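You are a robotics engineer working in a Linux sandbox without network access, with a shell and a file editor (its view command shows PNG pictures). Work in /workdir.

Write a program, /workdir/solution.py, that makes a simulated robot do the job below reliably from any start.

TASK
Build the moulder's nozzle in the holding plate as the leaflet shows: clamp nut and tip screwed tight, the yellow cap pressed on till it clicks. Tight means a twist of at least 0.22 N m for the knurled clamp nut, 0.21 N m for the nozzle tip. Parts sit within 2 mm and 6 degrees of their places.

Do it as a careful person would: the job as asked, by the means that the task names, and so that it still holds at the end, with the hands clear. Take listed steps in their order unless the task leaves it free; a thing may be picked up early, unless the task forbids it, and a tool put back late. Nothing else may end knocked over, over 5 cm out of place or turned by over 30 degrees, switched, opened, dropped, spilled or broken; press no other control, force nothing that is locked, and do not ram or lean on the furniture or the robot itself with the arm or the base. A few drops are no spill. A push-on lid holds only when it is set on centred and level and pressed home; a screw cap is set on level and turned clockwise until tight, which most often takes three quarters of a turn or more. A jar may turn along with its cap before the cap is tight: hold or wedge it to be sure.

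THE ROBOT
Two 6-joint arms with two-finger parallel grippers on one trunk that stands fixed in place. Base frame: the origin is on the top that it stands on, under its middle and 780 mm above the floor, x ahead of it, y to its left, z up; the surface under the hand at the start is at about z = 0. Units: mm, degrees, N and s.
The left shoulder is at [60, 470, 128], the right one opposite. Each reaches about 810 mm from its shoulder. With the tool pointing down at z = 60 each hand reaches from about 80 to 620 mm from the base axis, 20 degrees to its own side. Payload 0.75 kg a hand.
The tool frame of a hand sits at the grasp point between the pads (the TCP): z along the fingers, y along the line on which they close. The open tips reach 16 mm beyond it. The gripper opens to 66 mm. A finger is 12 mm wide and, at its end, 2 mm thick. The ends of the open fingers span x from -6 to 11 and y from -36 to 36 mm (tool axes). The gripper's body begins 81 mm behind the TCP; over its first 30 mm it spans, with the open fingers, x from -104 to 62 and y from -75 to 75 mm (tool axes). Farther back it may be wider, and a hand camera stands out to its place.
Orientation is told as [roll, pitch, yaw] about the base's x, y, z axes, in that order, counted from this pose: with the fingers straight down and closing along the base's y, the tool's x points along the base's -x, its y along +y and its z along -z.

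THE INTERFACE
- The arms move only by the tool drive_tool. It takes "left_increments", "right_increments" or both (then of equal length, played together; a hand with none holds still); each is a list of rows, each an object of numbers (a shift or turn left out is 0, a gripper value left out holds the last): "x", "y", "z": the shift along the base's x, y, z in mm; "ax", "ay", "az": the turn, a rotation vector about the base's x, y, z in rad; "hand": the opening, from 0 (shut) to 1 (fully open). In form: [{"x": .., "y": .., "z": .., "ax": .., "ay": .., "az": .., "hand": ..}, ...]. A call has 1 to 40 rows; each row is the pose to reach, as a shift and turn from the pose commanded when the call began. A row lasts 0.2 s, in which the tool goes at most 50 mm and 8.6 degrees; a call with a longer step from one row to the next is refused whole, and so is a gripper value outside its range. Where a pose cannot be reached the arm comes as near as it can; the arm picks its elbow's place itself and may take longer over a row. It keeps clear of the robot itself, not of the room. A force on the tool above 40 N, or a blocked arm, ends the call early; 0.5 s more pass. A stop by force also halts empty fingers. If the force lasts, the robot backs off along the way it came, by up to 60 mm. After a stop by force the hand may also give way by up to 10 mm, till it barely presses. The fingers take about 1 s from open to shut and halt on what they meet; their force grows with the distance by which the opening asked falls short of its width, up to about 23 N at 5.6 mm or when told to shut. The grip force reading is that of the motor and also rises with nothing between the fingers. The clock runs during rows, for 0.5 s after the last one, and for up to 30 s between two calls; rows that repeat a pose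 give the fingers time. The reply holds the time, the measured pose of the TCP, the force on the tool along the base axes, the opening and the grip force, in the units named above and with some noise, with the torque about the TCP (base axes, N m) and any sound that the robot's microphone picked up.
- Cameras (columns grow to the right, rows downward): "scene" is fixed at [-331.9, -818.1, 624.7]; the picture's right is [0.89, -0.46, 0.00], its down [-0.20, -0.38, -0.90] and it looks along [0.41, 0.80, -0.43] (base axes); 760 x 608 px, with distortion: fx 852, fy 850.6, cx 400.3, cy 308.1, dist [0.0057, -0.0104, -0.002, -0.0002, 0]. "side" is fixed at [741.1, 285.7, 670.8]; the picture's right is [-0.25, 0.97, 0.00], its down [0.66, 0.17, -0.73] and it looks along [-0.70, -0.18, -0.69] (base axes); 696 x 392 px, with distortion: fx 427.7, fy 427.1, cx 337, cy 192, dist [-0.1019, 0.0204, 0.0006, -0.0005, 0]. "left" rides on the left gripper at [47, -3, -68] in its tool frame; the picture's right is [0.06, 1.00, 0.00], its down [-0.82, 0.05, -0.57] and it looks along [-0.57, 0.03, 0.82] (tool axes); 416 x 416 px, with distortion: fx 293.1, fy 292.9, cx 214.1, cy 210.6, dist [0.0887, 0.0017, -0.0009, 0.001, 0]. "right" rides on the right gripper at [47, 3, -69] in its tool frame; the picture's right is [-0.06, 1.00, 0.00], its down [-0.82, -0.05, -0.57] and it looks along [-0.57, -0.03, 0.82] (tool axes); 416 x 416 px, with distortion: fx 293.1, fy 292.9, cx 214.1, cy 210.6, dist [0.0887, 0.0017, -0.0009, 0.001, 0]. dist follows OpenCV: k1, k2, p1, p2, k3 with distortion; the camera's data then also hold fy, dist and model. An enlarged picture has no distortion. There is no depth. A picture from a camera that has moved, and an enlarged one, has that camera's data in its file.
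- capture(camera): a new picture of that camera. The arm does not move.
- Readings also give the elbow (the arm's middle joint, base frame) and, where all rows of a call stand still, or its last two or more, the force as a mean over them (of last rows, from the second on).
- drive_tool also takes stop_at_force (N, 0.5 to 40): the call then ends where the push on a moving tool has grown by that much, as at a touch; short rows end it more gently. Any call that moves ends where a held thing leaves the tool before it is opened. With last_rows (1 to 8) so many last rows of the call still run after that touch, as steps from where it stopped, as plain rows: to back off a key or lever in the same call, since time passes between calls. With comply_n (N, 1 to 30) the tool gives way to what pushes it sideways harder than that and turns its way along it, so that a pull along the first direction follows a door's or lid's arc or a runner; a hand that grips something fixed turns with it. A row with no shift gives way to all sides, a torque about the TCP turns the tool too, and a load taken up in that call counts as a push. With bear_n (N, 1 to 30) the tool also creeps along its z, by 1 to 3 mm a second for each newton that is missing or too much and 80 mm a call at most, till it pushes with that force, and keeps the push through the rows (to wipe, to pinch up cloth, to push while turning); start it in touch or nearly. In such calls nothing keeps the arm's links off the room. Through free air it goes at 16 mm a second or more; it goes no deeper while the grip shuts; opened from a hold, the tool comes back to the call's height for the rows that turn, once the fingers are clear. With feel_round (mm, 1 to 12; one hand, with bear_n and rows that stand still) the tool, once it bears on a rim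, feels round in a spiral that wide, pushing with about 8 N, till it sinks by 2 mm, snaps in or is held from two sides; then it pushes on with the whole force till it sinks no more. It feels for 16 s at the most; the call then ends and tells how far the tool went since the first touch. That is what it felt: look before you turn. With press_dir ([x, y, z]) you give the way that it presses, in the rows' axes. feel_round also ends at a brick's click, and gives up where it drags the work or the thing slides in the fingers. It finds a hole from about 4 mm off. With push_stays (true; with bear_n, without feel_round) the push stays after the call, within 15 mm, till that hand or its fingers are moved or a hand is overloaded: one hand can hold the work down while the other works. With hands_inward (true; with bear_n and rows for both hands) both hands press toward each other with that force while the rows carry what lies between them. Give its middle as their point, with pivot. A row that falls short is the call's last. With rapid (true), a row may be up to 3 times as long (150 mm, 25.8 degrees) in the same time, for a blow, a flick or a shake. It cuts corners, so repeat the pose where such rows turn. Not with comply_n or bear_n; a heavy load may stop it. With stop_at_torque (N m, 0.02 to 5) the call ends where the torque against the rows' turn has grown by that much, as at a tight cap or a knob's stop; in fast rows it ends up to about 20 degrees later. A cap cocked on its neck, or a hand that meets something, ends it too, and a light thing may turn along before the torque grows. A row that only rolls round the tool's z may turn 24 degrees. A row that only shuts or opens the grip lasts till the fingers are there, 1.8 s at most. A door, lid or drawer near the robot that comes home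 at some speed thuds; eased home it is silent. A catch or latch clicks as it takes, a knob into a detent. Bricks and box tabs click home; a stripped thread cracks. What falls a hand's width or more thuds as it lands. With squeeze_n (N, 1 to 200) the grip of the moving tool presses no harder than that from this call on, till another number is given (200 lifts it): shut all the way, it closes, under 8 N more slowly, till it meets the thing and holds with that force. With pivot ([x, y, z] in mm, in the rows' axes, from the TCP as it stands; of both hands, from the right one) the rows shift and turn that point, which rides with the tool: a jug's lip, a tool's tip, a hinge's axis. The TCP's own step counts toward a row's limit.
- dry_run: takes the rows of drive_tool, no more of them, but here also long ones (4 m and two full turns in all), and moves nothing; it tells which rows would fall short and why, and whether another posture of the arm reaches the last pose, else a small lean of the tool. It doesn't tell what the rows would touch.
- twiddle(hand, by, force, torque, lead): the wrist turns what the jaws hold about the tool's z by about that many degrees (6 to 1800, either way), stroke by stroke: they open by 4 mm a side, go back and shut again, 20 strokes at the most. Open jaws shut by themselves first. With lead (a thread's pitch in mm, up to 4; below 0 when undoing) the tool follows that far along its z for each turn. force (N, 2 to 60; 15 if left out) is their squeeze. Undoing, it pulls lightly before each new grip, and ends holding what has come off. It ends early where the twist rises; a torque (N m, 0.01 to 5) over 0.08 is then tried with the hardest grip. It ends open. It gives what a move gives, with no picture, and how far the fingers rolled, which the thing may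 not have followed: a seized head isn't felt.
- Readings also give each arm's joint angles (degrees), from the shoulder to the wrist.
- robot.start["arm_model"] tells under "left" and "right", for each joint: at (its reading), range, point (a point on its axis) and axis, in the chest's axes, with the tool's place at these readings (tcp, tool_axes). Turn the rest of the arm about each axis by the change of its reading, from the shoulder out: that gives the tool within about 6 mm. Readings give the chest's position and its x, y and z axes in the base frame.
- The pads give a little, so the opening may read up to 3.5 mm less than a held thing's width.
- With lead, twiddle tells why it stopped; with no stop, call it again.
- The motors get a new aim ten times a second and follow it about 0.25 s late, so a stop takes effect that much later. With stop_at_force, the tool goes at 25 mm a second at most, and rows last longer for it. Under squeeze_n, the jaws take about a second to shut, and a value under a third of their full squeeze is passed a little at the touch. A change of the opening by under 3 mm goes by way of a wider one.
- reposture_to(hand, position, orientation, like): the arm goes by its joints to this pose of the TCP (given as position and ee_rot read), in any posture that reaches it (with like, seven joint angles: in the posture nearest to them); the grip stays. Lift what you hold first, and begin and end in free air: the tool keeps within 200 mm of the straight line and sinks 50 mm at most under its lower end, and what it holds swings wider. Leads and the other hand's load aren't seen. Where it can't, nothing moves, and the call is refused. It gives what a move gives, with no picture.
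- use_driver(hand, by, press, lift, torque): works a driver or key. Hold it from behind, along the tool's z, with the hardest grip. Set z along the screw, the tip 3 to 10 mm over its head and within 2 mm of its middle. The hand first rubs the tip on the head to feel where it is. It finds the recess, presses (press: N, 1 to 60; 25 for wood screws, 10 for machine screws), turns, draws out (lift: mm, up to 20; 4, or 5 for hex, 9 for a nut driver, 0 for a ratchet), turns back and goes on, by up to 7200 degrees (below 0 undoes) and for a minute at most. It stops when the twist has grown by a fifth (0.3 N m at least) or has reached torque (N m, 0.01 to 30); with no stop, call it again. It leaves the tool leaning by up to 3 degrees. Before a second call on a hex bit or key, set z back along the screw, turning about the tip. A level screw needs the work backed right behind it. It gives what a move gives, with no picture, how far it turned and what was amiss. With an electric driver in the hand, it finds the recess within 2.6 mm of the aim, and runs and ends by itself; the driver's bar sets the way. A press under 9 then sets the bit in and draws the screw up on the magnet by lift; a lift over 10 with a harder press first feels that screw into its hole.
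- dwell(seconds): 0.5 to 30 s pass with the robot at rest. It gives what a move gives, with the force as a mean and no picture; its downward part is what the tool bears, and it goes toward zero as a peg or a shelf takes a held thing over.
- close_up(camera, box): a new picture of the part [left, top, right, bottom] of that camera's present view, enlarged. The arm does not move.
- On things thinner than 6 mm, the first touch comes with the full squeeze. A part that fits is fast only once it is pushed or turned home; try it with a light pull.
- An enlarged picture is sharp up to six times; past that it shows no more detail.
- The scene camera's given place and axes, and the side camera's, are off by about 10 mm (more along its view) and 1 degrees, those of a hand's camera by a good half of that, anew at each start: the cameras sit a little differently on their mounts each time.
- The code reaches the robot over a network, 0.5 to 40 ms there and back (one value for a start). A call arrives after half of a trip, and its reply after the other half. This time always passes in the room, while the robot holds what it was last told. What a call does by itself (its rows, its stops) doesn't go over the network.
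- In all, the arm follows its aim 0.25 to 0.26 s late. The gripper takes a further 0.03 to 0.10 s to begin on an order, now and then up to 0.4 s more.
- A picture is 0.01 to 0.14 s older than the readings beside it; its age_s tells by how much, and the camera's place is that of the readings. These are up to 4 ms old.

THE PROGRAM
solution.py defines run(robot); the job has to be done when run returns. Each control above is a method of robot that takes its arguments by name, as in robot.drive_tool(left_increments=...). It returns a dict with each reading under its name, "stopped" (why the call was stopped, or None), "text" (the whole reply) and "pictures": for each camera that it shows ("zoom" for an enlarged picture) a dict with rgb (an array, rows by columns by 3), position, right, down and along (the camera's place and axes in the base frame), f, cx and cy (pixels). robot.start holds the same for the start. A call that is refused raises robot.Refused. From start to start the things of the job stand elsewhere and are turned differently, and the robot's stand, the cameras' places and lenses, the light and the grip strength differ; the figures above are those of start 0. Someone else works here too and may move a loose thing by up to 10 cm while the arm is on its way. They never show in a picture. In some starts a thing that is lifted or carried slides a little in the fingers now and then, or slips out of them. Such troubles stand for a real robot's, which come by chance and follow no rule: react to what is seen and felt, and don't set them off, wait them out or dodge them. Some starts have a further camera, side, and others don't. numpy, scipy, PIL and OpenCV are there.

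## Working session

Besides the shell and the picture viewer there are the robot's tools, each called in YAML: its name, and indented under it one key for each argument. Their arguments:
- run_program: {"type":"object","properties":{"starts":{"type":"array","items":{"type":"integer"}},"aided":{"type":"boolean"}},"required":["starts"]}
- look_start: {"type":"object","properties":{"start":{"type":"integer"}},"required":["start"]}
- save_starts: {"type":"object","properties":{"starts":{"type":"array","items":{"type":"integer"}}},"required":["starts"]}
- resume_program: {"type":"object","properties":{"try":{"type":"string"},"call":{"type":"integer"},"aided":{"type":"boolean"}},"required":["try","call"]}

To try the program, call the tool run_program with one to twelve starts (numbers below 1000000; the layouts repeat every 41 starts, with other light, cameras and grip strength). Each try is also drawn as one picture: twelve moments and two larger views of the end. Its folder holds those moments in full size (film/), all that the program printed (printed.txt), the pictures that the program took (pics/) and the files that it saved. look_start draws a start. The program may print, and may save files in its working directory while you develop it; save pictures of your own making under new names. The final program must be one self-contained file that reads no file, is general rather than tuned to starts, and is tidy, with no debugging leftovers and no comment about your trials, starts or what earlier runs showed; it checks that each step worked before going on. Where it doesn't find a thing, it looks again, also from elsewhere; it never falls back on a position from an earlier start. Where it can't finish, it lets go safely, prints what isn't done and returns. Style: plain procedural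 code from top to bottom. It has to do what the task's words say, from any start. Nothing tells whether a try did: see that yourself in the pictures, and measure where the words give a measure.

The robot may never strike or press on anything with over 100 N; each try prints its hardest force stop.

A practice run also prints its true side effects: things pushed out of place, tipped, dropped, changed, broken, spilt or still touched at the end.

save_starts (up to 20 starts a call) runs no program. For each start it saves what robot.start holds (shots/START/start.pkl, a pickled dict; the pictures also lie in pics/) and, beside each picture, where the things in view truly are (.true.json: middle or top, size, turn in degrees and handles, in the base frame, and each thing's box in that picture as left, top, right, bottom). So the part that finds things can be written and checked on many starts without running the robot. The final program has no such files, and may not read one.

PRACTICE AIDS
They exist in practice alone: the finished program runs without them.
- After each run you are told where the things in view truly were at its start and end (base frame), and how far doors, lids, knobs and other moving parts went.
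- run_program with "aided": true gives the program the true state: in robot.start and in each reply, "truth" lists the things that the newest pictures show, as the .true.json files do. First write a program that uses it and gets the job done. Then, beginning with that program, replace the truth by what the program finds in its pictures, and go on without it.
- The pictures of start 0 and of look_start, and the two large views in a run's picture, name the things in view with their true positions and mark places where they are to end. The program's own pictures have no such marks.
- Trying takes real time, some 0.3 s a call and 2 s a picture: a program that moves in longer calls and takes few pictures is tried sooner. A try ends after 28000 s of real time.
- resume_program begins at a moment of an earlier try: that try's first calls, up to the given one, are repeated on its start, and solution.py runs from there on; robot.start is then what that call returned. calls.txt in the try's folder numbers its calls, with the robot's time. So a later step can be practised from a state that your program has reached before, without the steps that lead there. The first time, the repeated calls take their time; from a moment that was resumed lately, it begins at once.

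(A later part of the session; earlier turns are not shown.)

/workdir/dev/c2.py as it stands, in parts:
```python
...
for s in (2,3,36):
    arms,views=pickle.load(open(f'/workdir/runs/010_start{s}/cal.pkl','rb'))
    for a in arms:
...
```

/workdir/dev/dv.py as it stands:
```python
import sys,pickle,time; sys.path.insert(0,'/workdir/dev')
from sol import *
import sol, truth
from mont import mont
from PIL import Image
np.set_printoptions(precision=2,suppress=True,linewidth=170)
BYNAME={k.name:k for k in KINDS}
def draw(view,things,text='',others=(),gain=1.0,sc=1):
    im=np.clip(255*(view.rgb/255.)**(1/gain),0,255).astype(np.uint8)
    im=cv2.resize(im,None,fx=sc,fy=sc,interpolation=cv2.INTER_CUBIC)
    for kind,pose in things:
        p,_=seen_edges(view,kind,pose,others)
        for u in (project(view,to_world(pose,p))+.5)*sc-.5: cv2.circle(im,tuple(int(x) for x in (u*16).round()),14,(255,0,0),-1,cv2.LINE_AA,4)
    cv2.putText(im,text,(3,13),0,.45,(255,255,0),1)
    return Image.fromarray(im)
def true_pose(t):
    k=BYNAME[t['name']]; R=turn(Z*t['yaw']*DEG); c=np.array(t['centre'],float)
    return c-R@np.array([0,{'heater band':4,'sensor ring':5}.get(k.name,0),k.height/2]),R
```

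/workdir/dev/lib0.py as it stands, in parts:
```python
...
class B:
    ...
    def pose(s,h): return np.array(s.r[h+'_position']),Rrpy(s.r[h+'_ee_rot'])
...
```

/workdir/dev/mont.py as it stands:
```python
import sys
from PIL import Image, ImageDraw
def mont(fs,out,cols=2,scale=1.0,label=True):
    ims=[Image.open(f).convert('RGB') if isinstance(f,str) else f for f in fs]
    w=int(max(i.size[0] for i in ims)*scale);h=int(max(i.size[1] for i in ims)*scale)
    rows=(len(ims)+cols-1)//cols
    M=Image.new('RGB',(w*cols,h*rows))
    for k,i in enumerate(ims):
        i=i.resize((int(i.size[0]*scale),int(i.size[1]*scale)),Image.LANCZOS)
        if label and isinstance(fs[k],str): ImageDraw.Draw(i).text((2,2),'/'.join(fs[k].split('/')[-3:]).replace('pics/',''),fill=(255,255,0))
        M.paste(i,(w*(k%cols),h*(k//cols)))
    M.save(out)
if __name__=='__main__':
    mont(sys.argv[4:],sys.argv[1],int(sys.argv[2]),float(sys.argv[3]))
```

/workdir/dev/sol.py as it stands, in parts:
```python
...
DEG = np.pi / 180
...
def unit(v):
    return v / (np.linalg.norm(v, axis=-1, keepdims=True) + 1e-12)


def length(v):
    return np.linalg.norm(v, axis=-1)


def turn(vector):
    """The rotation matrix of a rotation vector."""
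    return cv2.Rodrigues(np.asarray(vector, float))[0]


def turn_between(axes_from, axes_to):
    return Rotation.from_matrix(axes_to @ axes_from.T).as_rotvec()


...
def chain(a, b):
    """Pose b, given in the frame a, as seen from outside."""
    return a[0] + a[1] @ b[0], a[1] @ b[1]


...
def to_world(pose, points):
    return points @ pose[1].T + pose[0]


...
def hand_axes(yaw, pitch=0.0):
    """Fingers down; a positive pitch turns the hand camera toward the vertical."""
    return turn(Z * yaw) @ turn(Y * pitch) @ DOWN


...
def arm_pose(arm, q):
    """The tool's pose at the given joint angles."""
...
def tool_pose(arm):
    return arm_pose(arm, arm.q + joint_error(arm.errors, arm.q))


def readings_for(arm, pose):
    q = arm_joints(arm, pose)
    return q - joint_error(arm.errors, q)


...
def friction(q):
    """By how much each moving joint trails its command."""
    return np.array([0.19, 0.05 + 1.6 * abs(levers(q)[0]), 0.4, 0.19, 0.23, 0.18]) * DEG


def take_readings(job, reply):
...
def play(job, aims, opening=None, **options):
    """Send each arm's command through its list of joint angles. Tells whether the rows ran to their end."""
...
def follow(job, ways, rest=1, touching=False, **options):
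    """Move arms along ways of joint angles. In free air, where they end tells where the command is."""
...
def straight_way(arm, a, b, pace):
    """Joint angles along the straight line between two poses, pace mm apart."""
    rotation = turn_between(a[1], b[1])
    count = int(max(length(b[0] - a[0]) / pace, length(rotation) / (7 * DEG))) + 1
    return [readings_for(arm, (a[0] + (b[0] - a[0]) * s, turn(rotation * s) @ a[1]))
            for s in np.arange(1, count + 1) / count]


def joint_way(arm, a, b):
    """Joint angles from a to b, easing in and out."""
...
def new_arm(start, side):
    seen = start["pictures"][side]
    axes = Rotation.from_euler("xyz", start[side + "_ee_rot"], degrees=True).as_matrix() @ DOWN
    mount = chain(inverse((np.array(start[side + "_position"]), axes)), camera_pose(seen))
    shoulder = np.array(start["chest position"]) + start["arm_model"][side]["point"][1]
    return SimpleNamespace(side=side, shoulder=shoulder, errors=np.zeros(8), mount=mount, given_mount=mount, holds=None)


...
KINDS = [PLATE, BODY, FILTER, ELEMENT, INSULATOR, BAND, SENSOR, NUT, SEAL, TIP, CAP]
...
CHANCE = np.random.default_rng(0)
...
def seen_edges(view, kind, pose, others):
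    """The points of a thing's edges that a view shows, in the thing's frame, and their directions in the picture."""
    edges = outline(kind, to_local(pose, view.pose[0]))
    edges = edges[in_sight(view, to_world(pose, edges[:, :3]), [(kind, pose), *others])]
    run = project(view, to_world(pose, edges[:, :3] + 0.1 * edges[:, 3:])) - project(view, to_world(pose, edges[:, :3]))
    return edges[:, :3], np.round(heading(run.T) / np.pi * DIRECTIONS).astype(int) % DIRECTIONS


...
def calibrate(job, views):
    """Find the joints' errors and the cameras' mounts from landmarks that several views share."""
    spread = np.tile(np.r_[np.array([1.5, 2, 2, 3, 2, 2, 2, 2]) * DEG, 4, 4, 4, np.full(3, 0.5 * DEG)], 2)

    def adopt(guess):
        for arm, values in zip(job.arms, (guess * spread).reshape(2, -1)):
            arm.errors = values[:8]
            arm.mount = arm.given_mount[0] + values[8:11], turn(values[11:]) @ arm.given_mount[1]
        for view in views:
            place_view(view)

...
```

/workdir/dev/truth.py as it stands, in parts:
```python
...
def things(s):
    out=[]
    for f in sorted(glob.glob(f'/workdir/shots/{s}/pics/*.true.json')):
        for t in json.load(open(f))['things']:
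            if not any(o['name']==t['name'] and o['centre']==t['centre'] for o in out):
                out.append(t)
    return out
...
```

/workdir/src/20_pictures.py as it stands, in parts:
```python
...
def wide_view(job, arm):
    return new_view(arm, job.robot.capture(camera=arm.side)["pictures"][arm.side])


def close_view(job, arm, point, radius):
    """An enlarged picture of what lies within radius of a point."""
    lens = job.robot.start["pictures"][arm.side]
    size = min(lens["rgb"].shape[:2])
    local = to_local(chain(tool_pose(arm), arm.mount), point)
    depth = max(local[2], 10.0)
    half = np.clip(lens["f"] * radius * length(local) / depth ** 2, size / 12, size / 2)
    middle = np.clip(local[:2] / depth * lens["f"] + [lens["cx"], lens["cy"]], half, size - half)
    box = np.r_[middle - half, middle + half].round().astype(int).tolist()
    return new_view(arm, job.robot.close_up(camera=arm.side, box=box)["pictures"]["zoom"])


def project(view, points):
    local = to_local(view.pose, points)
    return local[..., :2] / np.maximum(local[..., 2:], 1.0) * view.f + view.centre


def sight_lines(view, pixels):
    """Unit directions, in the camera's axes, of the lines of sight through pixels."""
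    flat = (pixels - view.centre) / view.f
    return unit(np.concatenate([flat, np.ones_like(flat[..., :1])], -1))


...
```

View /workdir/dev/m2.png

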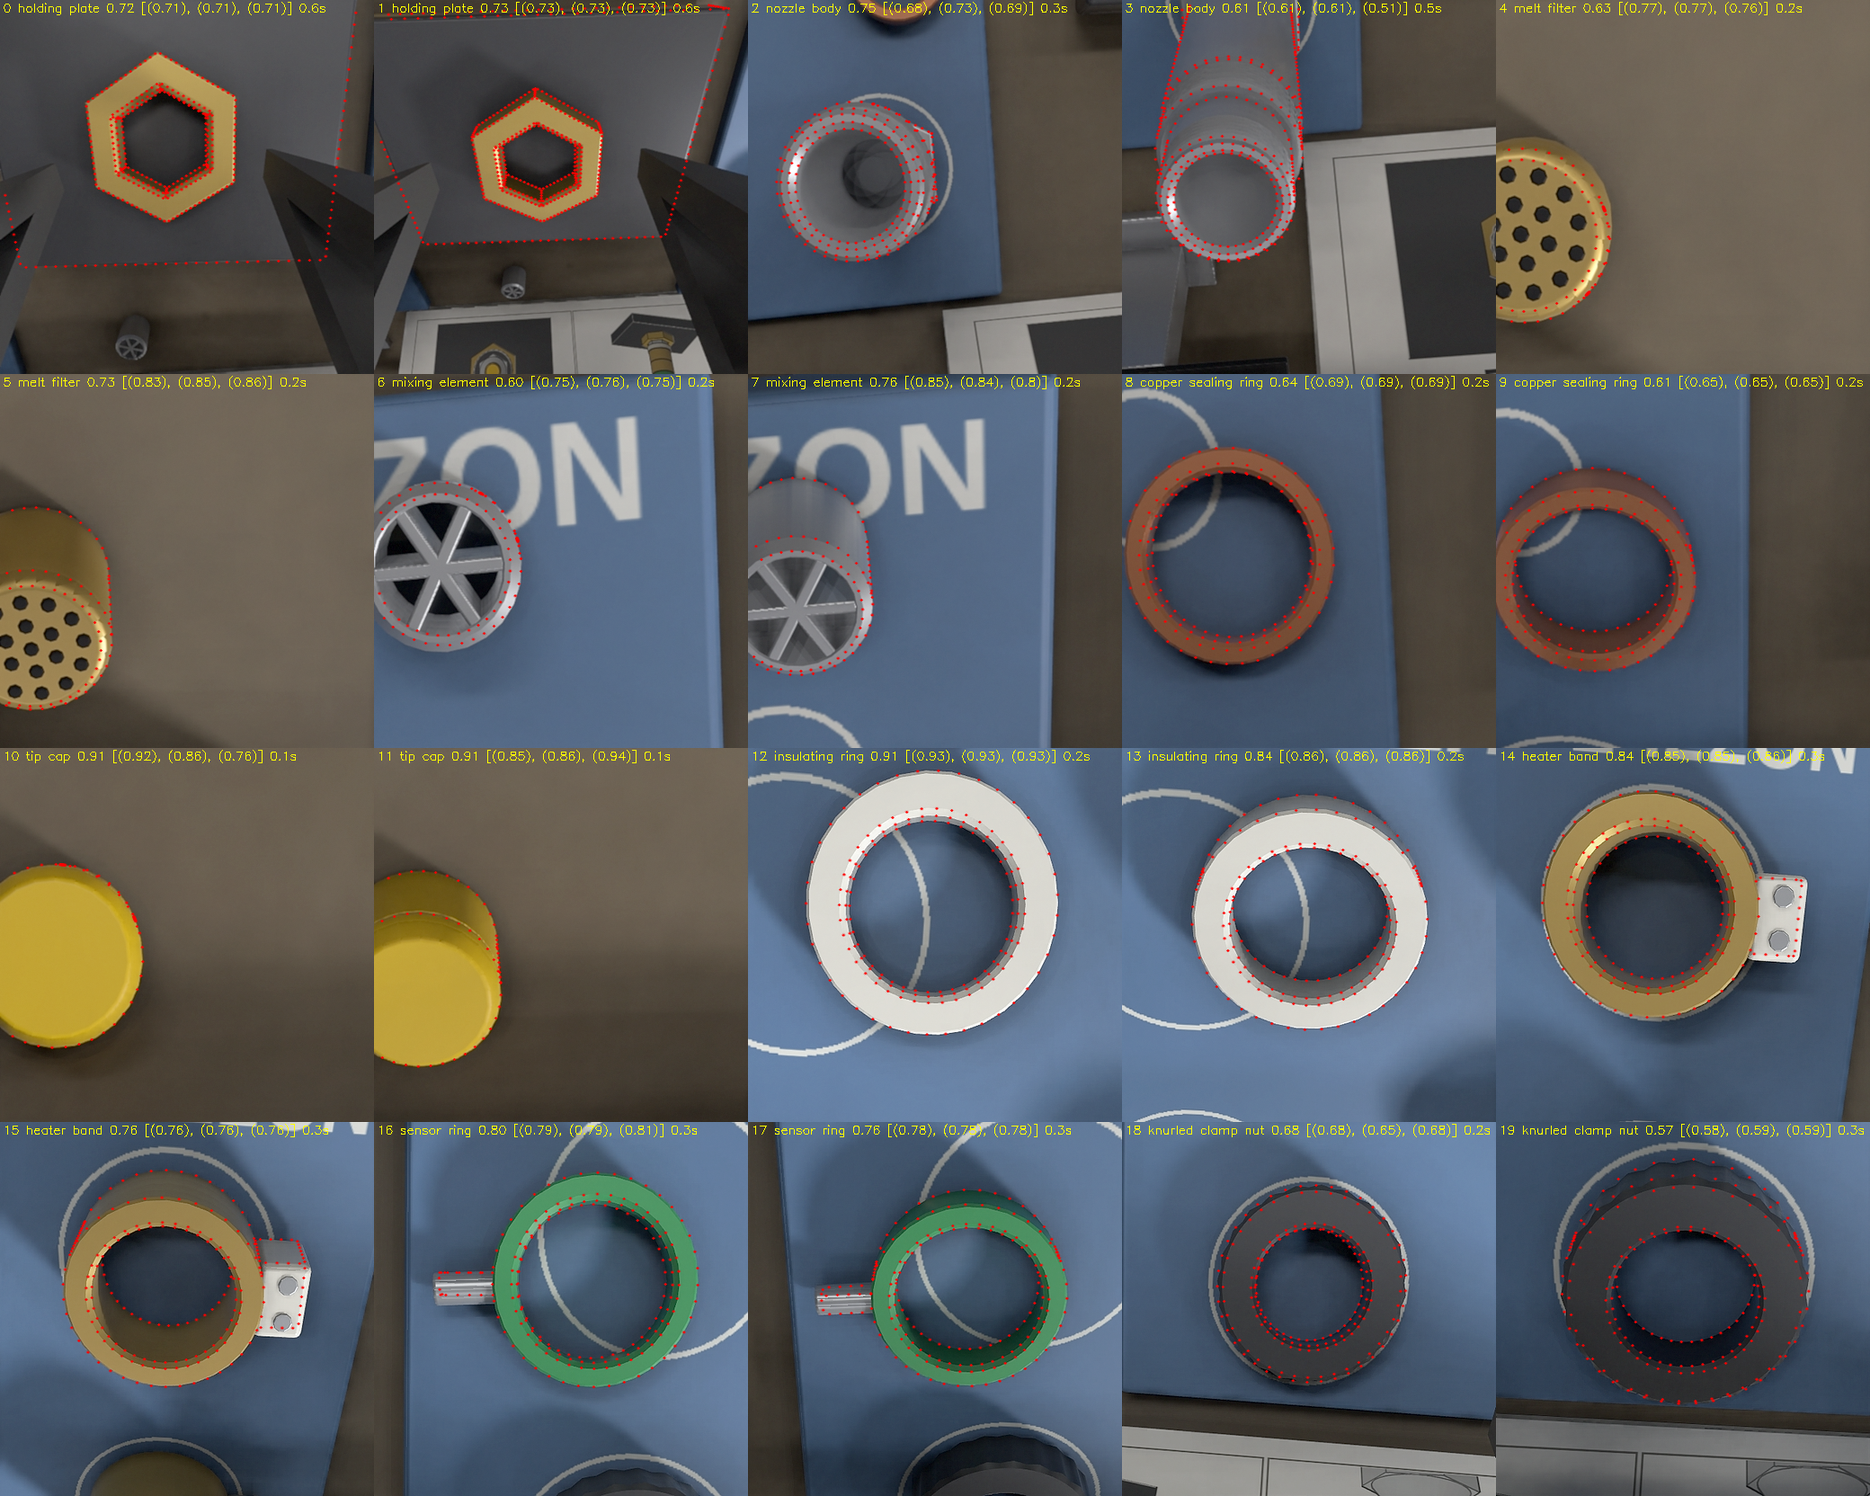

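```bash
cd /workdir/dev && cat > c3.py <<'EOF'
from dv import *
from scipy.ndimage import distance_transform_edt as edt
data=[]
for s in (0,2,3,4,6,14,15,16,18,19,30,36):
    arms,views=pickle.load(open(f'/workdir/runs/010_start{s}/cal.pkl','rb'))
    for a in arms:
        vs=[v for v in views if v.arm is a]
        g=np.mean([v.rgb for v in vs],0).max(-1).astype(np.float32)
        v=SimpleNamespace(f=vs[0].f,centre=vs[0].centre,pose=a.mount)
        out=[]
        for sy in(-1,1):
            c=project(v,np.array([0,33.*sy,14])).astype(int)
            w=g[c[1]-22:c[1]+22,c[0]-22:c[0]+22]; lo=np.percentile(w,10); 
            thr=lo+0.35*(np.percentile(w,70)-lo)
            m=cv2.resize(g,None,fx=4,fy=4,interpolation=cv2.INTER_CUBIC)<thr
            sd=((edt(~m)-edt(m))/4).astype(np.float32)
            def pts(p):
                A,B=p[:2],p[2:4]; t=np.linspace(4,45,20)[:,None]
                return np.r_[A+t*[np.cos(p[4]),np.sin(p[4])],B+t*[np.cos(p[5]),np.sin(p[5])],A+(B-A)*np.linspace(.15,.85,15)[:,None]]
            p0=np.r_[project(v,np.array([7,33.*sy,16])),project(v,np.array([-3,33.*sy,16])),(15 if sy>0 else 165)*DEG,(68 if sy>0 else 112)*DEG]
            from scipy.ndimage import map_coordinates as mc
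            r=least_squares(lambda p:mc(sd,((pts(p)+.5)*4-.5).T[::-1],order=1).astype(float),p0,loss='soft_l1',f_scale=.3,diff_step=1e-3)
            out+=[r.x[:2],r.x[2:4]]
        d=sight_lines(v,np.array(out))@v.pose[1].T
        P=v.pose[0]+d*((16-v.pose[0][2])/d[:,2:])
        print(s,a.side[0],vs[0].opening,P[:,:2].ravel(),round(r.cost,2)); data.append(P[:,:2].ravel())
print(np.median(data,0),np.std(data,0))
EOF
python3 c3.py; ls ../runs/009_start14/pics | grep png | tr '\n' ' '
```

```text
0 l 66.2 [  8.38 -32.98  -2.33 -33.15   8.07  33.    -2.4   33.32] 1.29
0 r 66.0 [  8.21 -33.34  -2.3  -33.66   7.72  33.57  -3.03  33.56] 0.82
2 l 65.9 [  9.87 -31.04  -0.98 -32.03  10.34  29.84  -2.28  33.09] 9.49
2 r 65.9 [  8.35 -33.17  -2.68 -33.52   8.89  32.58  -2.66  33.37] 2.75
3 l 65.8 [  7.78 -33.22  -2.32 -33.31   7.97  32.11  -2.78  32.99] 2.94
3 r 65.8 [  9.56 -32.8   -2.29 -34.03   8.79  32.84  -1.83  32.98] 1.52
4 l 66.1 [  9.82 -32.2   -1.63 -32.92   9.14  32.65  -2.51  33.41] 2.83
4 r 66.0 [  8.19 -32.48  -2.6  -33.17   8.34  32.67  -1.92  33.1 ] 2.41
6 l 66.1 [  8.52 -32.58  -2.07 -33.05   8.33  32.85  -2.02  33.25] 1.52
6 r 66.1 [  8.92 -31.63  -2.12 -32.12   9.3   33.81  -1.9   34.36] 2.34
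14 l 66.0 [  8.76 -33.91  -2.42 -34.39   8.37  33.24  -2.86  33.7 ] 1.56
14 r 66.0 [  8.52 -32.79  -2.5  -33.19  75.69  16.89  31.12 119.22] 0.0
15 l 66.2 [  8.49 -33.45  -2.88 -33.55   7.87  32.8   -3.04  33.07] 1.8
15 r 66.0 [  8.23 -32.22  -2.48 -32.42   9.02  32.99  -2.18  33.67] 2.1
16 l 66.0 [  7.97 -33.18  -2.95 -33.27   7.93  33.96  -2.95  34.27] 1.66
16 r 66.0 [  9.37 -32.19  -2.6  -33.79   8.61  32.85  -2.05  33.14] 1.58
18 l 66.2 [  8.38 -32.83  -2.63 -32.99   8.22  33.22  -2.69  33.74] 1.93
18 r 66.0 [  8.25 -33.16  -2.71 -33.32   8.41  33.3   -2.78  33.53] 1.71
19 l 65.8 [  9.09 -32.46  -2.73 -32.9    8.01  32.07  -2.83  32.99] 3.07
19 r 66.3 [  7.56 -33.17  -3.08 -33.35  30.12  86.14 -37.    72.98] 0.0
30 l 66.0 [  7.51 -33.43  -3.1  -33.51   7.06  32.77  -2.99  32.85] 1.02
30 r 66.1 [  8.68 -32.01  -2.99 -32.91  66.94  41.03  30.37 125.04] 0.0
36 l 66.0 [  8.96 -33.06  -2.08 -33.1    8.42  32.66  -2.77  33.26] 1.82
36 r 65.9 [  8.64 -33.16  -2.21 -33.31   8.93  33.2   -2.8   33.83] 2.43
[  8.5  -32.9   -2.49 -33.23   8.41  32.85  -2.68  33.39] [ 0.62  0.64  0.47  0.52 17.69 11.35 11.84 25.31]
000_left.png 000_right.png 000_scene.png 000_side.png 002_right.png 003_zoom.png 005_right.png 006_zoom.png 009_left.png 012_left.png 014_left.png 015_zoom.png 018_zoom.png 
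```

```bash
cd /workdir && python3 - <<'EOF'
s=open('src/30_calibration.py').read()
s=s.replace("DEG, 4, 4, 4, np.full","DEG, 3.5, 3.5, 9, np.full")
s=s.replace("arm.mount = arm.given_mount[0] + values[8:11], turn(values[11:]) @ arm.given_mount[1]","arm.mount = chain(arm.given_mount, (values[8:11], turn(values[11:])))")
open('src/30_calibration.py','w').write(s)
s=open('src/20_pictures.py').read()
s=s.replace('lens = job.robot.start["pictures"][arm.side]','lens = arm.lens')
open('src/20_pictures.py','w').write(s)
s=open('src/10_arm.py').read()
s=s.replace('given_mount=mount, holds=None','given_mount=mount, lens=seen,\n                           holds=None')
open('src/10_arm.py','w').write(s)
EOF
cat > dev/h.py <<'EOF'
import pickle, time, os, sys, glob, traceback
sys.path.insert(0,'/workdir/dev')
np.set_printoptions(precision=2,suppress=True,linewidth=200)
class Counted:
    def __init__(s,robot,n=0): s.r=robot; s.n=n; s.start=robot.start; s.Refused=robot.Refused; s.t=robot.start.get('t',0)
    def __getattr__(s,name):
        f=getattr(s.r,name)
        def call(**k):
            out=f(**k); s.n+=1; s.t=out.get('t',s.t); s.last=out; return out
        return call
RB=None
def log(*a):
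    with open('log.txt','a') as f: print(f'[{RB.n} {RB.t:.0f}s]',*[round(float(x),2) if isinstance(x,(float,np.floating)) else x for x in a],file=f)
def checkpoint(job,name):
    r=job.robot; take_readings(job,r.dwell(seconds=.5)); job.robot=None
    pickle.dump((r.n,r.t,job),open(f'ck_{r.n}.pkl','wb')); job.robot=r; log('CHECKPOINT',name)
def begin(robot):
    global RB
    RB=Counted(robot); return RB
def restore(robot):
    global RB
    s=os.getcwd().split('start')[-1]
    for f in sorted(glob.glob(f'/workdir/runs/*_start{s}/ck_*.pkl'),reverse=True):
        n,t,job=pickle.load(open(f,'rb'))
        if abs(t-robot.start['t'])<.15:
            RB=job.robot=Counted(robot,n); take_readings(job,robot.start); log('restored',f); return job
    raise Exception('no checkpoint at %s'%robot.start['t'])
def start_no(): return int(os.getcwd().split('start')[-1])
def save_fit(view,things,text='',others=()):
    im=np.clip(255*(view.rgb/255.)**.75,0,255).astype(np.uint8)
    for kind,pose in things:
        p,_=seen_edges(view,kind,pose,[o for o in list(others)+list(things) if o[1] is not pose])
        for u in project(view,to_world(pose,p)): cv2.circle(im,tuple(int(x) for x in (u*16).round()),14,(255,0,0),-1,cv2.LINE_AA,4)
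    cv2.putText(im,f'{RB.n} {text}',(3,410),0,.45,(255,255,0),1); os.makedirs('fits',exist_ok=True)
    cv2.imwrite(f'fits/{RB.n:04d}_{len(os.listdir("fits")):03d}.jpg',im[...,::-1])
def true_things():
    import truth
    out=[]
    for t in truth.things(start_no()%41):
        for k in KINDS:
            if k.name==t['name']:
                R=turn(Z*t['yaw']*DEG); out.append((k,(np.array(t['centre'],float)-R@np.array([0,{'heater band':4,'sensor ring':5}.get(k.name,0),k.height/2]),R)))
    return out
EOF
cat > dev/build.py <<'EOF'
import glob,sys
src=''.join(open(f).read() for f in sorted(glob.glob('/workdir/src/*.py')))
open('/workdir/dev/sol.py','w').write(src)
if len(sys.argv)>1:
    tail='' if sys.argv[1]=='final' else '\n\n'+open('/workdir/dev/h.py').read()+''.join(open(f).read() for f in sys.argv[1:])
    open('/workdir/solution.py','w').write(src.rstrip('\n')+'\n'+tail)
EOF
cat > dev/t_e1.py <<'EOF'
def run(robot):
    robot=begin(robot)
    job=SimpleNamespace(robot=robot,arms=[new_arm(robot.start,s) for s in('left','right')])
    take_readings(job,robot.start)
    for a in job.arms: a.aim=a.q
    L,R=job.arms; views=[]
    Rp=[(300,-60,195,0,20),(150,0,200,0,25),(130,-150,220,0,30),(170,-300,220,0,30),(330,-310,220,0,25),(340,-170,220,20,25),(290,-200,190,70,0),(310,-150,200,125,0),(300,-120,200,180,0),(230,-40,190,130,0)]
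    Lp=[(300,230,220,0,25),(150,300,220,0,30),(130,150,220,0,30),(170,40,200,0,25),(320,90,200,0,20),(340,400,220,-20,25),(290,470,200,-70,0),(310,330,200,-125,0),(330,260,200,-180,0),(230,400,190,-130,0)]
    for r,l in zip(Rp,Lp):
        ways=[(a,joint_way(a,a.q,readings_for(a,(np.array(p[:3],float),hand_axes(p[3]*DEG,p[4]*DEG))))) for a,p in((R,r),(L,l))]
        follow(job,ways)
        views+=[wide_view(job,a) for a,w in ways]
    log(calibrate(job,views),L.errors/DEG,L.mount[0],R.errors/DEG,R.mount[0]); job.cal=None
    follow(job,[(R,joint_way(R,R.q,readings_for(R,(np.array([280,-330,230.]),hand_axes(1.)))))])
    checkpoint(job,'calibrated')
    rec=[]
    def note(tag): rec.append((tag,job.reply['t'],L.aim.copy(),L.q.copy(),L.force.copy()))
    rng=np.random.default_rng(0)
    for i in range(5):
        pose=(np.array([290,20,170.])+rng.normal(size=3)*[10,10,6],hand_axes(-1.))
        play(job,[(L,joint_way(L,L.aim,readings_for(L,pose)))]); note('move')
        for d in(.5,1,2,4): take_readings(job,robot.dwell(seconds=d)); note('dwell')
        for n in(1,5,10): play(job,[(L,[L.aim]*n)]); note('rows')
    for j in (0,1,2,4):
        for sg in [1]*7+[-1]*12:
            play(job,[(L,[L.aim+np.eye(6)[j]*sg*(.3 if j==1 else .15)*DEG])]); note(f'j{j+1}')
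    pickle.dump(rec,open('rec.pkl','wb'))
EOF
python3 dev/build.py dev/t_e1.py
```

```text
(no output)
```

run_program:
  starts: [3]
  aided: true

```text
start 3: the program ran to its end; ended at 168 s after 148 calls; force stops 0; side effects: none; picture: runs/011_start3/film.png
truly, at the start (base frame, mm): holding plate middle [302.0, 14.0, 16.0], turned -180.0 degrees; nozzle body middle [176.0, -218.0, 72.0], turned -71.0 degrees; melt filter middle [81.0, 212.0, 8.0], turned -91.0 degrees; mixing element middle [98.0, 158.0, 9.0], turned -62.0 degrees; mixing element middle [31.0, -101.0, 9.0], turned 136.0 degrees; mixing element middle [219.0, -171.0, 17.0], turned 73.0 degrees; mixing element middle [235.0, -108.0, 17.0], turned 2.0 degrees; insulating ring middle [223.0, 172.0, 13.0], turned 125.0 degrees; heater band middle [216.0, 243.0, 18.0], turned 0.0 degrees; heater band middle [230.0, 345.0, 10.0], turned -142.0 degrees; sensor ring middle [290.0, 139.0, 13.0], turned 180.0 degrees; heater band middle [323.0, 251.0, 18.0], turned -119.0 degrees; copper sealing ring middle [302.0, -188.0, 12.0], turned -4.0 degrees; knurled clamp nut middle [360.0, 145.0, 14.0], turned -90.0 degrees; nozzle tip middle [347.0, -104.0, 26.0], turned 18.0 degrees; tip cap middle [254.0, -270.0, 16.0], turned -80.0 degrees
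truly, at the end (base frame, mm): holding plate middle [302.0, 14.0, 16.0], turned -180.0 degrees; nozzle body middle [176.0, -218.0, 72.0], turned -71.0 degrees; melt filter middle [81.0, 212.0, 8.0], turned -91.0 degrees; mixing element middle [98.0, 158.0, 9.0], turned -62.0 degrees; mixing element middle [31.0, -101.0, 9.0], turned 136.0 degrees; mixing element middle [219.0, -171.0, 17.0], turned 73.0 degrees; mixing element middle [235.0, -108.0, 17.0], turned 2.0 degrees; insulating ring middle [223.0, 172.0, 13.0], turned 125.0 degrees; heater band middle [216.0, 243.0, 18.0], turned 0.0 degrees; heater band middle [230.0, 345.0, 10.0], turned -142.0 degrees; sensor ring middle [290.0, 139.0, 13.0], turned 180.0 degrees; heater band middle [323.0, 251.0, 18.0], turned -119.0 degrees; copper sealing ring middle [302.0, -188.0, 12.0], turned -4.0 degrees; knurled clamp nut middle [360.0, 145.0, 14.0], turned -90.0 degrees; nozzle tip middle [347.0, -104.0, 26.0], turned 18.0 degrees; tip cap middle [254.0, -270.0, 16.0], turned -80.0 degrees
```

```bash
cd /workdir && cat runs/011_start3/log.txt; grep -n dwell runs/011_start3/calls.txt | head -2; cd dev; python3 - <<'EOF'
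from dv import *
rec=pickle.load(open('../runs/011_start3/rec.pkl','rb'))
for r in rec[:24]: print(r[0],r[1],(r[2]-r[3])/DEG,r[4])
for j in (0,1,2,4):
    rr=[r for r in rec if r[0]==f'j{j+1}']
    print(j+1,'aim',np.array([r[2][j]-rr[0][2][j] for r in rr])/DEG); print('    q',np.array([r[3][j]-rr[0][2][j] for r in rr])/DEG); print('  others ptp',np.ptp([r[3] for r in rr],axis=0)/DEG)
print(rr[0][3]/DEG)
EOF
```

```text
[30 23s] True [ 1.44 -0.42 -0.25 -1.14  2.52 -2.27 -0.16  0.54] [ 33.62  -1.73 -58.54] [ 0.98  0.16 -0.37 -0.17 -2.01 -1.18 -0.65  0.04] [ 43.88  -1.61 -61.51]
[32 35s] CHECKPOINT calibrated
32:32 34.7 s dwell
34:34 39.0 s dwell
move 37.9 [ 0.22 -1.16  1.4  -0.79 -1.67  0.12] [-5.4 11.5 -3.9]
dwell 39.0 [ 0.23 -1.18  1.42 -0.79 -1.67  0.12] [-3.2  6.4 -1.5]
dwell 40.5 [ 0.19 -1.2   1.46 -0.68 -1.67  0.09] [-2.9  5.5 -1.2]
dwell 43.0 [ 0.2  -1.22  1.46 -0.68 -1.65  0.1 ] [-2.8  6.5 -1.8]
dwell 47.5 [ 0.19 -1.26  1.48 -0.68 -1.64  0.09] [-3.3  4.8 -1.5]
rows 48.2 [ 0.19 -1.17  1.31 -0.68 -1.55  0.09] [-2.1  2.7 -0.5]
rows 49.7 [ 0.19 -1.19  1.33 -0.68 -1.55  0.1 ] [-2.5  4.  -0.7]
rows 52.2 [ 0.19 -1.19  1.3  -0.68 -1.53  0.1 ] [-1.3  3.  -0.4]
move 53.2 [ 0.15 -1.28  1.65 -0.69 -1.79  0.13] [-5.9 12.2 -4. ]
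dwell 54.2 [ 0.15 -1.31  1.71 -0.69 -1.83  0.14] [-4.5 11.3 -2.7]
dwell 55.7 [ 0.15 -1.33  1.76 -0.69 -1.85  0.14] [-4.8  9.7 -3. ]
dwell 58.2 [ 0.16 -1.38  1.85 -0.69 -1.89  0.15] [-3.4  9.1 -2. ]
dwell 62.7 [ 0.2  -1.4   1.83 -0.69 -1.86  0.19] [-3.2  7.3 -1.3]
rows 63.5 [ 0.2  -1.4   1.83 -0.69 -1.86  0.19] [-2.4  6.4 -0.8]
rows 65.0 [ 0.21 -1.42  1.85 -0.69 -1.86  0.19] [-2.2  5.5 -1.5]
rows 67.5 [ 0.21 -1.44  1.88 -0.69 -1.86  0.2 ] [-2.7  5.6 -1.2]
move 68.4 [ 0.29 -2.96  2.03 -0.72 -1.85  0.56] [  6.2 -14.5   1.9]
dwell 69.4 [ 0.29 -2.94  1.99 -0.72 -1.83  0.56] [  7.1 -14.4   1.5]
dwell 71.0 [ 0.26 -2.83  1.87 -0.62 -1.71  0.54] [  7.1 -12.9   1.7]
dwell 73.5 [ 0.22 -2.82  1.89 -0.63 -1.74  0.49] [  6.2 -11.3   1.1]
dwell 78.0 [ 0.25 -2.69  1.82 -0.63 -1.7   0.53] [ 4.8 -8.7  1.2]
rows 78.7 [ 0.25 -2.69  1.84 -0.63 -1.72  0.53] [ 4.6 -9.2 -0.5]
rows 80.2 [ 0.26 -2.66  1.84 -0.63 -1.75  0.53] [ 3.9 -8.6  0.5]
rows 82.8 [ 0.25 -2.58  1.83 -0.63 -1.73  0.52] [ 3.6 -8.2  1.7]
1 aim [ 0.    0.15  0.3   0.45  0.6   0.75  0.9   0.75  0.6   0.45  0.3   0.15  0.   -0.15 -0.3  -0.45 -0.6  -0.75 -0.9 ]
    q [-0.37 -0.34 -0.19 -0.06  0.08  0.35  0.62  0.62  0.58  0.35  0.16 -0.08 -0.14 -0.19 -0.43 -0.47 -0.69 -0.86 -1.01]
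  others ptp [1.64 0.25 0.34 0.03 0.39 0.4 ]
2 aim [ 0.   0.3  0.6  0.9  1.2  1.5  1.8  1.5  1.2  0.9  0.6  0.3  0.  -0.3 -0.6 -0.9 -1.2 -1.5 -1.8]
    q [2.06 2.07 1.98 1.98 1.98 2.46 2.59 2.63 2.7  2.72 2.73 2.63 2.66 2.15 2.14 1.43 1.42 1.35 0.82]
  others ptp [0.21 1.91 0.59 0.26 0.68 0.21]
3 aim [ 0.    0.15  0.3   0.45  0.6   0.75  0.9   0.75  0.6   0.45  0.3   0.15  0.   -0.15 -0.3  -0.45 -0.6  -0.75 -0.9 ]
    q [-1.46 -1.06 -1.08 -1.11 -1.13 -1.11 -0.73 -0.73 -0.77 -1.1  -1.33 -1.44 -1.52 -1.47 -1.91 -1.76 -1.8  -2.34 -2.38]
  others ptp [0.05 0.42 1.64 0.22 0.77 0.08]
5 aim [ 0.    0.15  0.3   0.45  0.6   0.75  0.9   0.75  0.6   0.45  0.3   0.15  0.   -0.15 -0.3  -0.45 -0.6  -0.75 -0.9 ]
    q [1.74 1.6  1.63 1.66 1.99 2.16 2.18 2.04 2.06 2.15 1.97 1.99 2.04 1.44 1.48 1.36 1.38 0.78 0.8 ]
  others ptp [0.05 0.35 0.3  0.19 1.4  0.52]
[-67.88  30.2   58.96   1.77  89.43  -6.4 ]
```

```bash
cd /workdir/dev; python3 - <<'EOF'
from dv import *
rec=pickle.load(open('../runs/011_start3/rec.pkl','rb'))
job=pickle.load(open('../runs/011_start3/ck_32.pkl','rb'))[2]; L=job.arms[0]
for j in (1,4):
    rr=[r for r in rec if r[0]==f'j{j+1}']; p0=arm_pose(L,rr[0][2]); b0=arm_pose(L,rr[0][3])
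    for r in rr:
        a,b=arm_pose(L,r[2]),arm_pose(L,r[3]); print(r[0],r[1],a[0]-p0[0],b[0]-b0[0],(r[3]-rr[0][3])/DEG,r[4])
for r in rec[:40:8]:
    a,b=arm_pose(L,r[2]),arm_pose(L,r[3]); print(a[0]-b[0],turn_between(b[1],a[1])/DEG)
EOF
```

```text
j2 127.7 [0. 0. 0.] [0. 0. 0.] [0. 0. 0. 0. 0. 0.] [  4.  -10.8   2.1]
j2 128.4 [ 0.05 -0.12 -2.65] [ 0.2 -0.3 -0.1] [ 0.    0.    0.01  0.01 -0.12 -0.  ] [ 3.  -8.8  1.4]
j2 129.1 [ 0.1  -0.23 -5.3 ] [-1.1 -0.4 -0.1] [-0.18 -0.09  0.17  0.11 -0.16 -0.18] [ 2.6 -4.8  1.3]
j2 129.8 [ 0.14 -0.33 -7.94] [-1.3 -0.5 -0.1] [-0.2  -0.08  0.16  0.11 -0.16 -0.21] [ 2.6 -4.8  3.1]
j2 130.6 [  0.17  -0.41 -10.59] [-1.1 -0.4 -0.2] [-0.18 -0.09  0.19  0.11 -0.18 -0.18] [-2.1  6.9 -0.5]
j2 131.3 [  0.2   -0.48 -13.24] [-1.1 -0.5 -4.7] [-0.12  0.4   0.23 -0.05 -0.22 -0.12] [-3.8 11.  -2.8]
j2 132.0 [  0.22  -0.54 -15.89] [-1.1 -0.6 -5.8] [-0.16  0.53  0.22  0.04 -0.23 -0.17] [-2.   5.3  0.4]
j2 132.7 [  0.2   -0.48 -13.24] [-1.2 -0.1 -4.7] [-0.14  0.56 -0.05  0.02  0.2  -0.13] [-4.3 10.3 -3. ]
j2 133.4 [  0.17  -0.41 -10.59] [-0.7 -0.2 -3.7] [-0.13  0.63 -0.36  0.12  0.45 -0.12] [-1.5  3.5  0.5]
j2 134.2 [ 0.14 -0.33 -7.94] [-0.6 -0.6 -4.7] [-0.14  0.66 -0.21  0.13  0.18 -0.14] [ 2.8 -7.4  1.2]
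j2 134.9 [ 0.1  -0.23 -5.3 ] [-0.8 -0.3 -4.6] [-0.18  0.67 -0.24  0.22  0.31 -0.17] [ 1.2 -1.3 -2.6]
j2 135.6 [ 0.05 -0.12 -2.65] [-1.7 -0.3 -5.4] [-0.2   0.57  0.07  0.02  0.07 -0.2 ] [ 2.6 -7.4 -0.5]
j2 136.3 [0. 0. 0.] [-1.7 -0.4 -5.2] [-0.2   0.59 -0.    0.02  0.12 -0.2 ] [ 3.2 -7.  -1. ]
j2 137.1 [-0.06  0.13  2.65] [-1.8 -0.3 -1.2] [-0.19  0.08  0.09 -0.03  0.03 -0.19] [  4.4 -12.3   1.3]
j2 137.8 [-0.12  0.28  5.29] [-2.   0.  -0.8] [-0.2   0.08  0.03 -0.04  0.2  -0.19] [ 1.1 -2.1 -4. ]
j2 138.5 [-0.18  0.44  7.94] [-1.6 -0.3  4.8] [-0.21 -0.63  0.14  0.06 -0.11 -0.21] [  5.7 -12.6   2.4]
j2 139.2 [-0.25  0.62 10.58] [-2.   0.7  5.3] [-0.19 -0.64  0.07  0.03  0.28 -0.18] [ 0.7 -1.5 -4.5]
j2 139.9 [-0.33  0.8  13.22] [-1.9  0.3  6.3] [-0.21 -0.72  0.01  0.05  0.22 -0.2 ] [ 0.  -2.5 -4.5]
j2 140.7 [-0.41  1.   15.87] [-1.6  0.4 11.4] [-0.2  -1.24 -0.08  0.12  0.24 -0.19] [ 2.7 -7.7  0.1]
j5 155.1 [0. 0. 0.] [0. 0. 0.] [0. 0. 0. 0. 0. 0.] [-1.1  1.9 -2.3]
j5 155.8 [-0.2   0.48 -0.03] [-0.2  0.3  0.4] [-0.01 -0.18  0.22  0.01 -0.14 -0.02] [ 0.7 -5.1 -0.6]
j5 156.5 [-0.4   0.96 -0.07] [-0.1  0.3  0.5] [-0.   -0.17  0.18  0.01 -0.12 -0.01] [ 1.4 -4.1 -0.8]
j5 157.3 [-0.6   1.45 -0.1 ] [-0.1  0.3  0.7] [-0.   -0.16  0.14  0.01 -0.08 -0.  ] [ 3.6 -7.7  0. ]
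j5 158.0 [-0.79  1.93 -0.13] [-0.2  2.1  0.4] [ 0.   -0.22  0.3   0.17  0.25 -0.09] [-0.2 -0.2 -2.7]
j5 158.7 [-0.99  2.41 -0.16] [-0.2  2.3  0.6] [ 0.02 -0.18  0.19  0.16  0.42 -0.07] [ 0.1 -0.3 -2.2]
j5 159.4 [-1.19  2.9  -0.19] [-0.2  2.3  0.7] [ 0.02 -0.18  0.17  0.16  0.44 -0.07] [ 4.3 -9.4  2.3]
j5 160.2 [-0.99  2.41 -0.16] [-0.2  2.3  0.8] [ 0.01 -0.27  0.3   0.17  0.3  -0.08] [ 2.6 -3.3  0.2]
j5 160.9 [-0.79  1.93 -0.13] [-0.2  2.3  0.9] [ 0.01 -0.27  0.28  0.17  0.32 -0.08] [ 2.9 -2.9 -0.5]
j5 161.6 [-0.6   1.45 -0.1 ] [-0.3  2.2  1.3] [-0.   -0.25  0.17  0.17  0.4  -0.09] [-1.4  2.6 -3.5]
j5 162.3 [-0.4   0.96 -0.07] [-0.8  1.2  1.7] [-0.02 -0.27  0.13 -0.02  0.23  0.38] [ 1.1 -4.9  0.3]
j5 163.0 [-0.2   0.48 -0.03] [-0.5  1.3  1.8] [ 0.01 -0.27  0.1  -0.02  0.25  0.42] [ 0.6 -3.   0.3]
j5 163.8 [0. 0. 0.] [-0.4  1.3  2. ] [ 0.02 -0.26  0.05 -0.02  0.3   0.43] [-1.7  4.  -3. ]
j5 164.5 [ 0.2  -0.48  0.04] [ 0.3 -0.6  2.1] [-0.01 -0.27  0.06  0.04 -0.3   0.38] [ 2.  -5.2  0.2]
j5 165.2 [ 0.4  -0.96  0.07] [ 0.3 -0.7  2.2] [-0.02 -0.25  0.    0.04 -0.27  0.38] [-0.9 -0.3 -1.5]
j5 165.9 [ 0.59 -1.45  0.11] [ 0.3 -0.7  2.4] [-0.02 -0.33  0.11  0.05 -0.39  0.37] [ 0.6 -0.2 -2.5]
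j5 166.7 [ 0.79 -1.93  0.15] [ 0.4 -0.7  2.5] [-0.01 -0.32  0.08  0.05 -0.36  0.38] [-1.5  3.2 -1.9]
j5 167.4 [ 0.99 -2.41  0.2 ] [ 1.3 -2.5  2.7] [ 0.02 -0.35  0.1   0.02 -0.97  0.4 ] [ 1.4 -5.3  1.7]
j5 168.1 [ 1.19 -2.89  0.24] [ 1.3 -2.5  2.8] [ 0.02 -0.35  0.08  0.02 -0.95  0.4 ] [ 1.8 -5.2  1.2]
[-0.43 -0.83  3.03] [-1.62  0.09  0.01]
[-0.86 -0.68  2.92] [-1.58  0.01 -0.08]
[-0.76  1.69 15.8 ] [-2.78 -0.63 -0.32]
[ 1.45  0.85 10.05] [-2.32 -0.35  0.1 ]
[-1.38  1.36 15.2 ] [-2.92 -0.54 -0.26]
```

```bash
cd /workdir && cat > dev/t_e2.py <<'EOF'
def run(robot):
    job=restore(robot); L,R=job.arms; arm=L
    for p,yaw in (((290,20,170),-1.),((300,230,70),0),((200,380,70),-.5)):
      for pace,leanby,rest in ((7,2.5,1),(4,2.5,1),(11,2.5,2),(7,0,1)):
        pose=(np.array(p,float)+CHANCE.normal(size=3)*4,hand_axes(yaw))
        follow(job,[(L,joint_way(L,L.q,readings_for(L,(pose[0]*[1,1,0]+[-20,30,215],hand_axes(yaw+.2,.1)))))])
        goal=readings_for(arm,pose); outward=unit((pose[0]-arm.shoulder)*[1,1,0])
        lean=turn(leanby*DEG*(outward+np.cross(outward,Z)))
        start=(pose[0]+20*Z,lean@pose[1])
        follow(job,[(L,joint_way(L,L.q,readings_for(L,start)))])
        way=straight_way(arm,start,pose,pace); q0=readings_for(arm,start); d=np.sign(goal-q0)*friction(goal)
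        aims=np.array([q0-d]+[q+d for q in way+way[-1:]*rest]); out=[]
        for k in range(4):
            play(job,[(arm,list(aims))]); out.append(tool_pose(arm)[0]-pose[0]); aims+=goal-arm.q
        q=arm.aim+np.array([0,8/length((pose[0]-arm.shoulder)[:2]),0,0,0,0]); play(job,[(arm,[(q+arm.aim)/2,q,q])]); out.append(tool_pose(arm)[0]-pose[0])
        log(pace,leanby,((goal-q0)/DEG).round(1),*np.round(out,1))
EOF
python3 dev/build.py dev/t_e2.py
```

```text
(no output)
```

resume_program:
  try: "011_start3"
  call: 32

```text
start 3: the program ran to its end; ended at 172 s after 84 calls; force stops 0; side effects: none; picture: runs/012_start3/film.png
truly, at the start (base frame, mm): holding plate middle [302.0, 14.0, 16.0], turned -180.0 degrees; nozzle body middle [176.0, -218.0, 72.0], turned -71.0 degrees; melt filter middle [81.0, 212.0, 8.0], turned -91.0 degrees; mixing element middle [98.0, 158.0, 9.0], turned -62.0 degrees; mixing element middle [31.0, -101.0, 9.0], turned 136.0 degrees; mixing element middle [219.0, -171.0, 17.0], turned 73.0 degrees; mixing element middle [235.0, -108.0, 17.0], turned 2.0 degrees; insulating ring middle [223.0, 172.0, 13.0], turned 125.0 degrees; heater band middle [216.0, 243.0, 18.0], turned 0.0 degrees; heater band middle [230.0, 345.0, 10.0], turned -142.0 degrees; sensor ring middle [290.0, 139.0, 13.0], turned 180.0 degrees; heater band middle [323.0, 251.0, 18.0], turned -119.0 degrees; copper sealing ring middle [302.0, -188.0, 12.0], turned -4.0 degrees; knurled clamp nut middle [360.0, 145.0, 14.0], turned -90.0 degrees; nozzle tip middle [347.0, -104.0, 26.0], turned 18.0 degrees; tip cap middle [254.0, -270.0, 16.0], turned -80.0 degrees
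truly, at the end (base frame, mm): holding plate middle [302.0, 14.0, 16.0], turned -180.0 degrees; nozzle body middle [176.0, -218.0, 72.0], turned -71.0 degrees; melt filter middle [81.0, 212.0, 8.0], turned -91.0 degrees; mixing element middle [98.0, 158.0, 9.0], turned -62.0 degrees; mixing element middle [31.0, -101.0, 9.0], turned 136.0 degrees; mixing element middle [219.0, -171.0, 17.0], turned 73.0 degrees; mixing element middle [235.0, -108.0, 17.0], turned 2.0 degrees; insulating ring middle [223.0, 172.0, 13.0], turned 125.0 degrees; heater band middle [216.0, 243.0, 18.0], turned 0.0 degrees; heater band middle [230.0, 345.0, 10.0], turned -142.0 degrees; sensor ring middle [290.0, 139.0, 13.0], turned 180.0 degrees; heater band middle [323.0, 251.0, 18.0], turned -119.0 degrees; copper sealing ring middle [302.0, -188.0, 12.0], turned -4.0 degrees; knurled clamp nut middle [360.0, 145.0, 14.0], turned -90.0 degrees; nozzle tip middle [347.0, -104.0, 26.0], turned 18.0 degrees; tip cap middle [254.0, -270.0, 16.0], turned -80.0 degrees
```

```bash
cd /workdir && cat $(ls -d runs/* | tail -1)/log.txt
```

```text
[32 35s] restored /workdir/runs/011_start3/ck_32.pkl
[39 47s] 7 2.5 [ 1.   1.9  0.6 -2.5 -0.   0.8] [0.1 1.3 0.3] [ 2.1  0.9 -1.2] [-1.7 -1.4 -0.3] [-1.  -0.3  0.7] [-1.3  0.2 -8.4]
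[46 59s] 4 2.5 [ 1.   1.9  0.6 -2.5 -0.   0.8] [-0.3  0.1  0.9] [ 1.5  1.3 -2.1] [-0.3 -1.  -1.9] [ 0.3 -0.6  3. ] [-0.  -1.5 -5.6]
[53 69s] 11 2.5 [ 1.   2.   0.5 -2.5  0.   0.9] [-0.1  2.6 -1.4] [-0.2  1.9 -1.1] [ 0.4 -0.7  0.9] [0.3 0.5 2.5] [ 0.4  0.7 -7.2]
[60 79s] 7 0 [ 0.  -0.5  4.7  0.  -4.2  0. ] [0.4 1.3 0.5] [-0.6  0.5  1.4] [ 0.1 -1.3  3.3] [-0.1  0.2 -1.8] [-0.   0.9 -6.8]
[67 91s] 7 2.5 [ 1.5  3.4  0.  -3.  -1.   3. ] [-0.9  1.6 -1.9] [-0.1 -1.   1.9] [0.5 0.7 0.1] [ 0.3 -1.2  0.3] [-1.4 -0.1 -8.4]
[74 104s] 4 2.5 [ 1.5  3.3  0.  -3.  -1.   2.9] [-1.1 -0.6 -1.5] [-1.2  1.  -1.4] [ 1.4 -0.5  3.4] [ 0.3  0.  -1.2] [-1.4  1.3 -7.6]
[81 115s] 11 2.5 [ 1.5  3.3  0.1 -3.  -1.   2.9] [-2.4  1.4 -0.3] [ 1.   1.5 -0.5] [-0.1  1.   0.5] [-2.5 -0.1 -1.3] [ -3.4   1.2 -10. ]
[88 126s] 7 0 [ 0.   1.8  2.   0.  -3.8  0. ] [-0.9 -0.3  1.8] [-0.5 -0.3 -1. ] [ 0.1 -0.6  0.6] [ 0.3 -0.2 -0.4] [-0.4  1.5 -9. ]
[95 137s] 7 2.5 [ 3.1  4.6  1.4 -3.  -3.6  4.4] [ 0.1  1.2 -1.6] [ 0.1 -0.8  1.3] [-0.3  0.2 -1.5] [0.3 0.1 1. ] [-3.1  1.7 -8.5]
[102 151s] 4 2.5 [ 3.2  4.5  1.5 -2.9 -3.7  4.4] [-0.2 -0.  -2.1] [-0.1 -1.1  1.4] [-0.1  1.   0.1] [ 0.2 -1.2  0.6] [-2.7  0.7 -7.8]
[109 162s] 11 2.5 [ 3.2  4.6  1.5 -2.9 -3.7  4.5] [-2.7  1.6  0.8] [ 2.7 -0.3  1.1] [-0.6  0.3  0.4] [-1.6 -0.3 -0.3] [-4.2  1.3 -8.1]
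[116 172s] 7 0 [ 0.   2.5  2.8  0.  -5.2  0. ] [-0.3 -1.1  1.5] [-1.1 -0.9  0.6] [0.5 0.9 0.5] [ 0.1  0.2 -0.5] [-3.5  1.  -9.2]
```

```bash
cd /workdir && cat > dev/t_e2.py <<'EOF'
def run(robot):
    job=restore(robot); L,R=job.arms; arm=L
    for p,yaw in (((290,20,170),-1.),((300,200,170),0)):
      for pace,leanby,rest in ((7,2.5,1),(7,0,1),(3,0,1),(30,0,2)):
        pose=(np.array(p,float)+CHANCE.normal(size=3)*4,hand_axes(yaw))
        follow(job,[(L,joint_way(L,L.q,readings_for(L,(pose[0]*[1,1,0]+[-20,30,215],hand_axes(yaw+.2,.1)))))])
        goal=readings_for(arm,pose); outward=unit((pose[0]-arm.shoulder)*[1,1,0])
        lean=turn(leanby*DEG*(outward+np.cross(outward,Z)))
        start=(pose[0]+20*Z,lean@pose[1])
        follow(job,[(L,joint_way(L,L.q,readings_for(L,start)))])
        way=straight_way(arm,start,pose,pace); q0=readings_for(arm,start); d=np.sign(np.round(goal-q0,4))*friction(goal)
        aims=np.array([q0-d]+[q+d for q in way+way[-1:]*rest]); out=[]; F=np.c_[outward,np.cross(Z,outward),Z]
        for k in range(7):
            play(job,[(arm,list(aims))]); out.append((tool_pose(arm)[0]-pose[0])@F)
        log(pace,leanby,*np.round(out,1).T)
    log(job.reply['text'])
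EOF
python3 dev/build.py dev/t_e2.py
```

```text
(no output)
```

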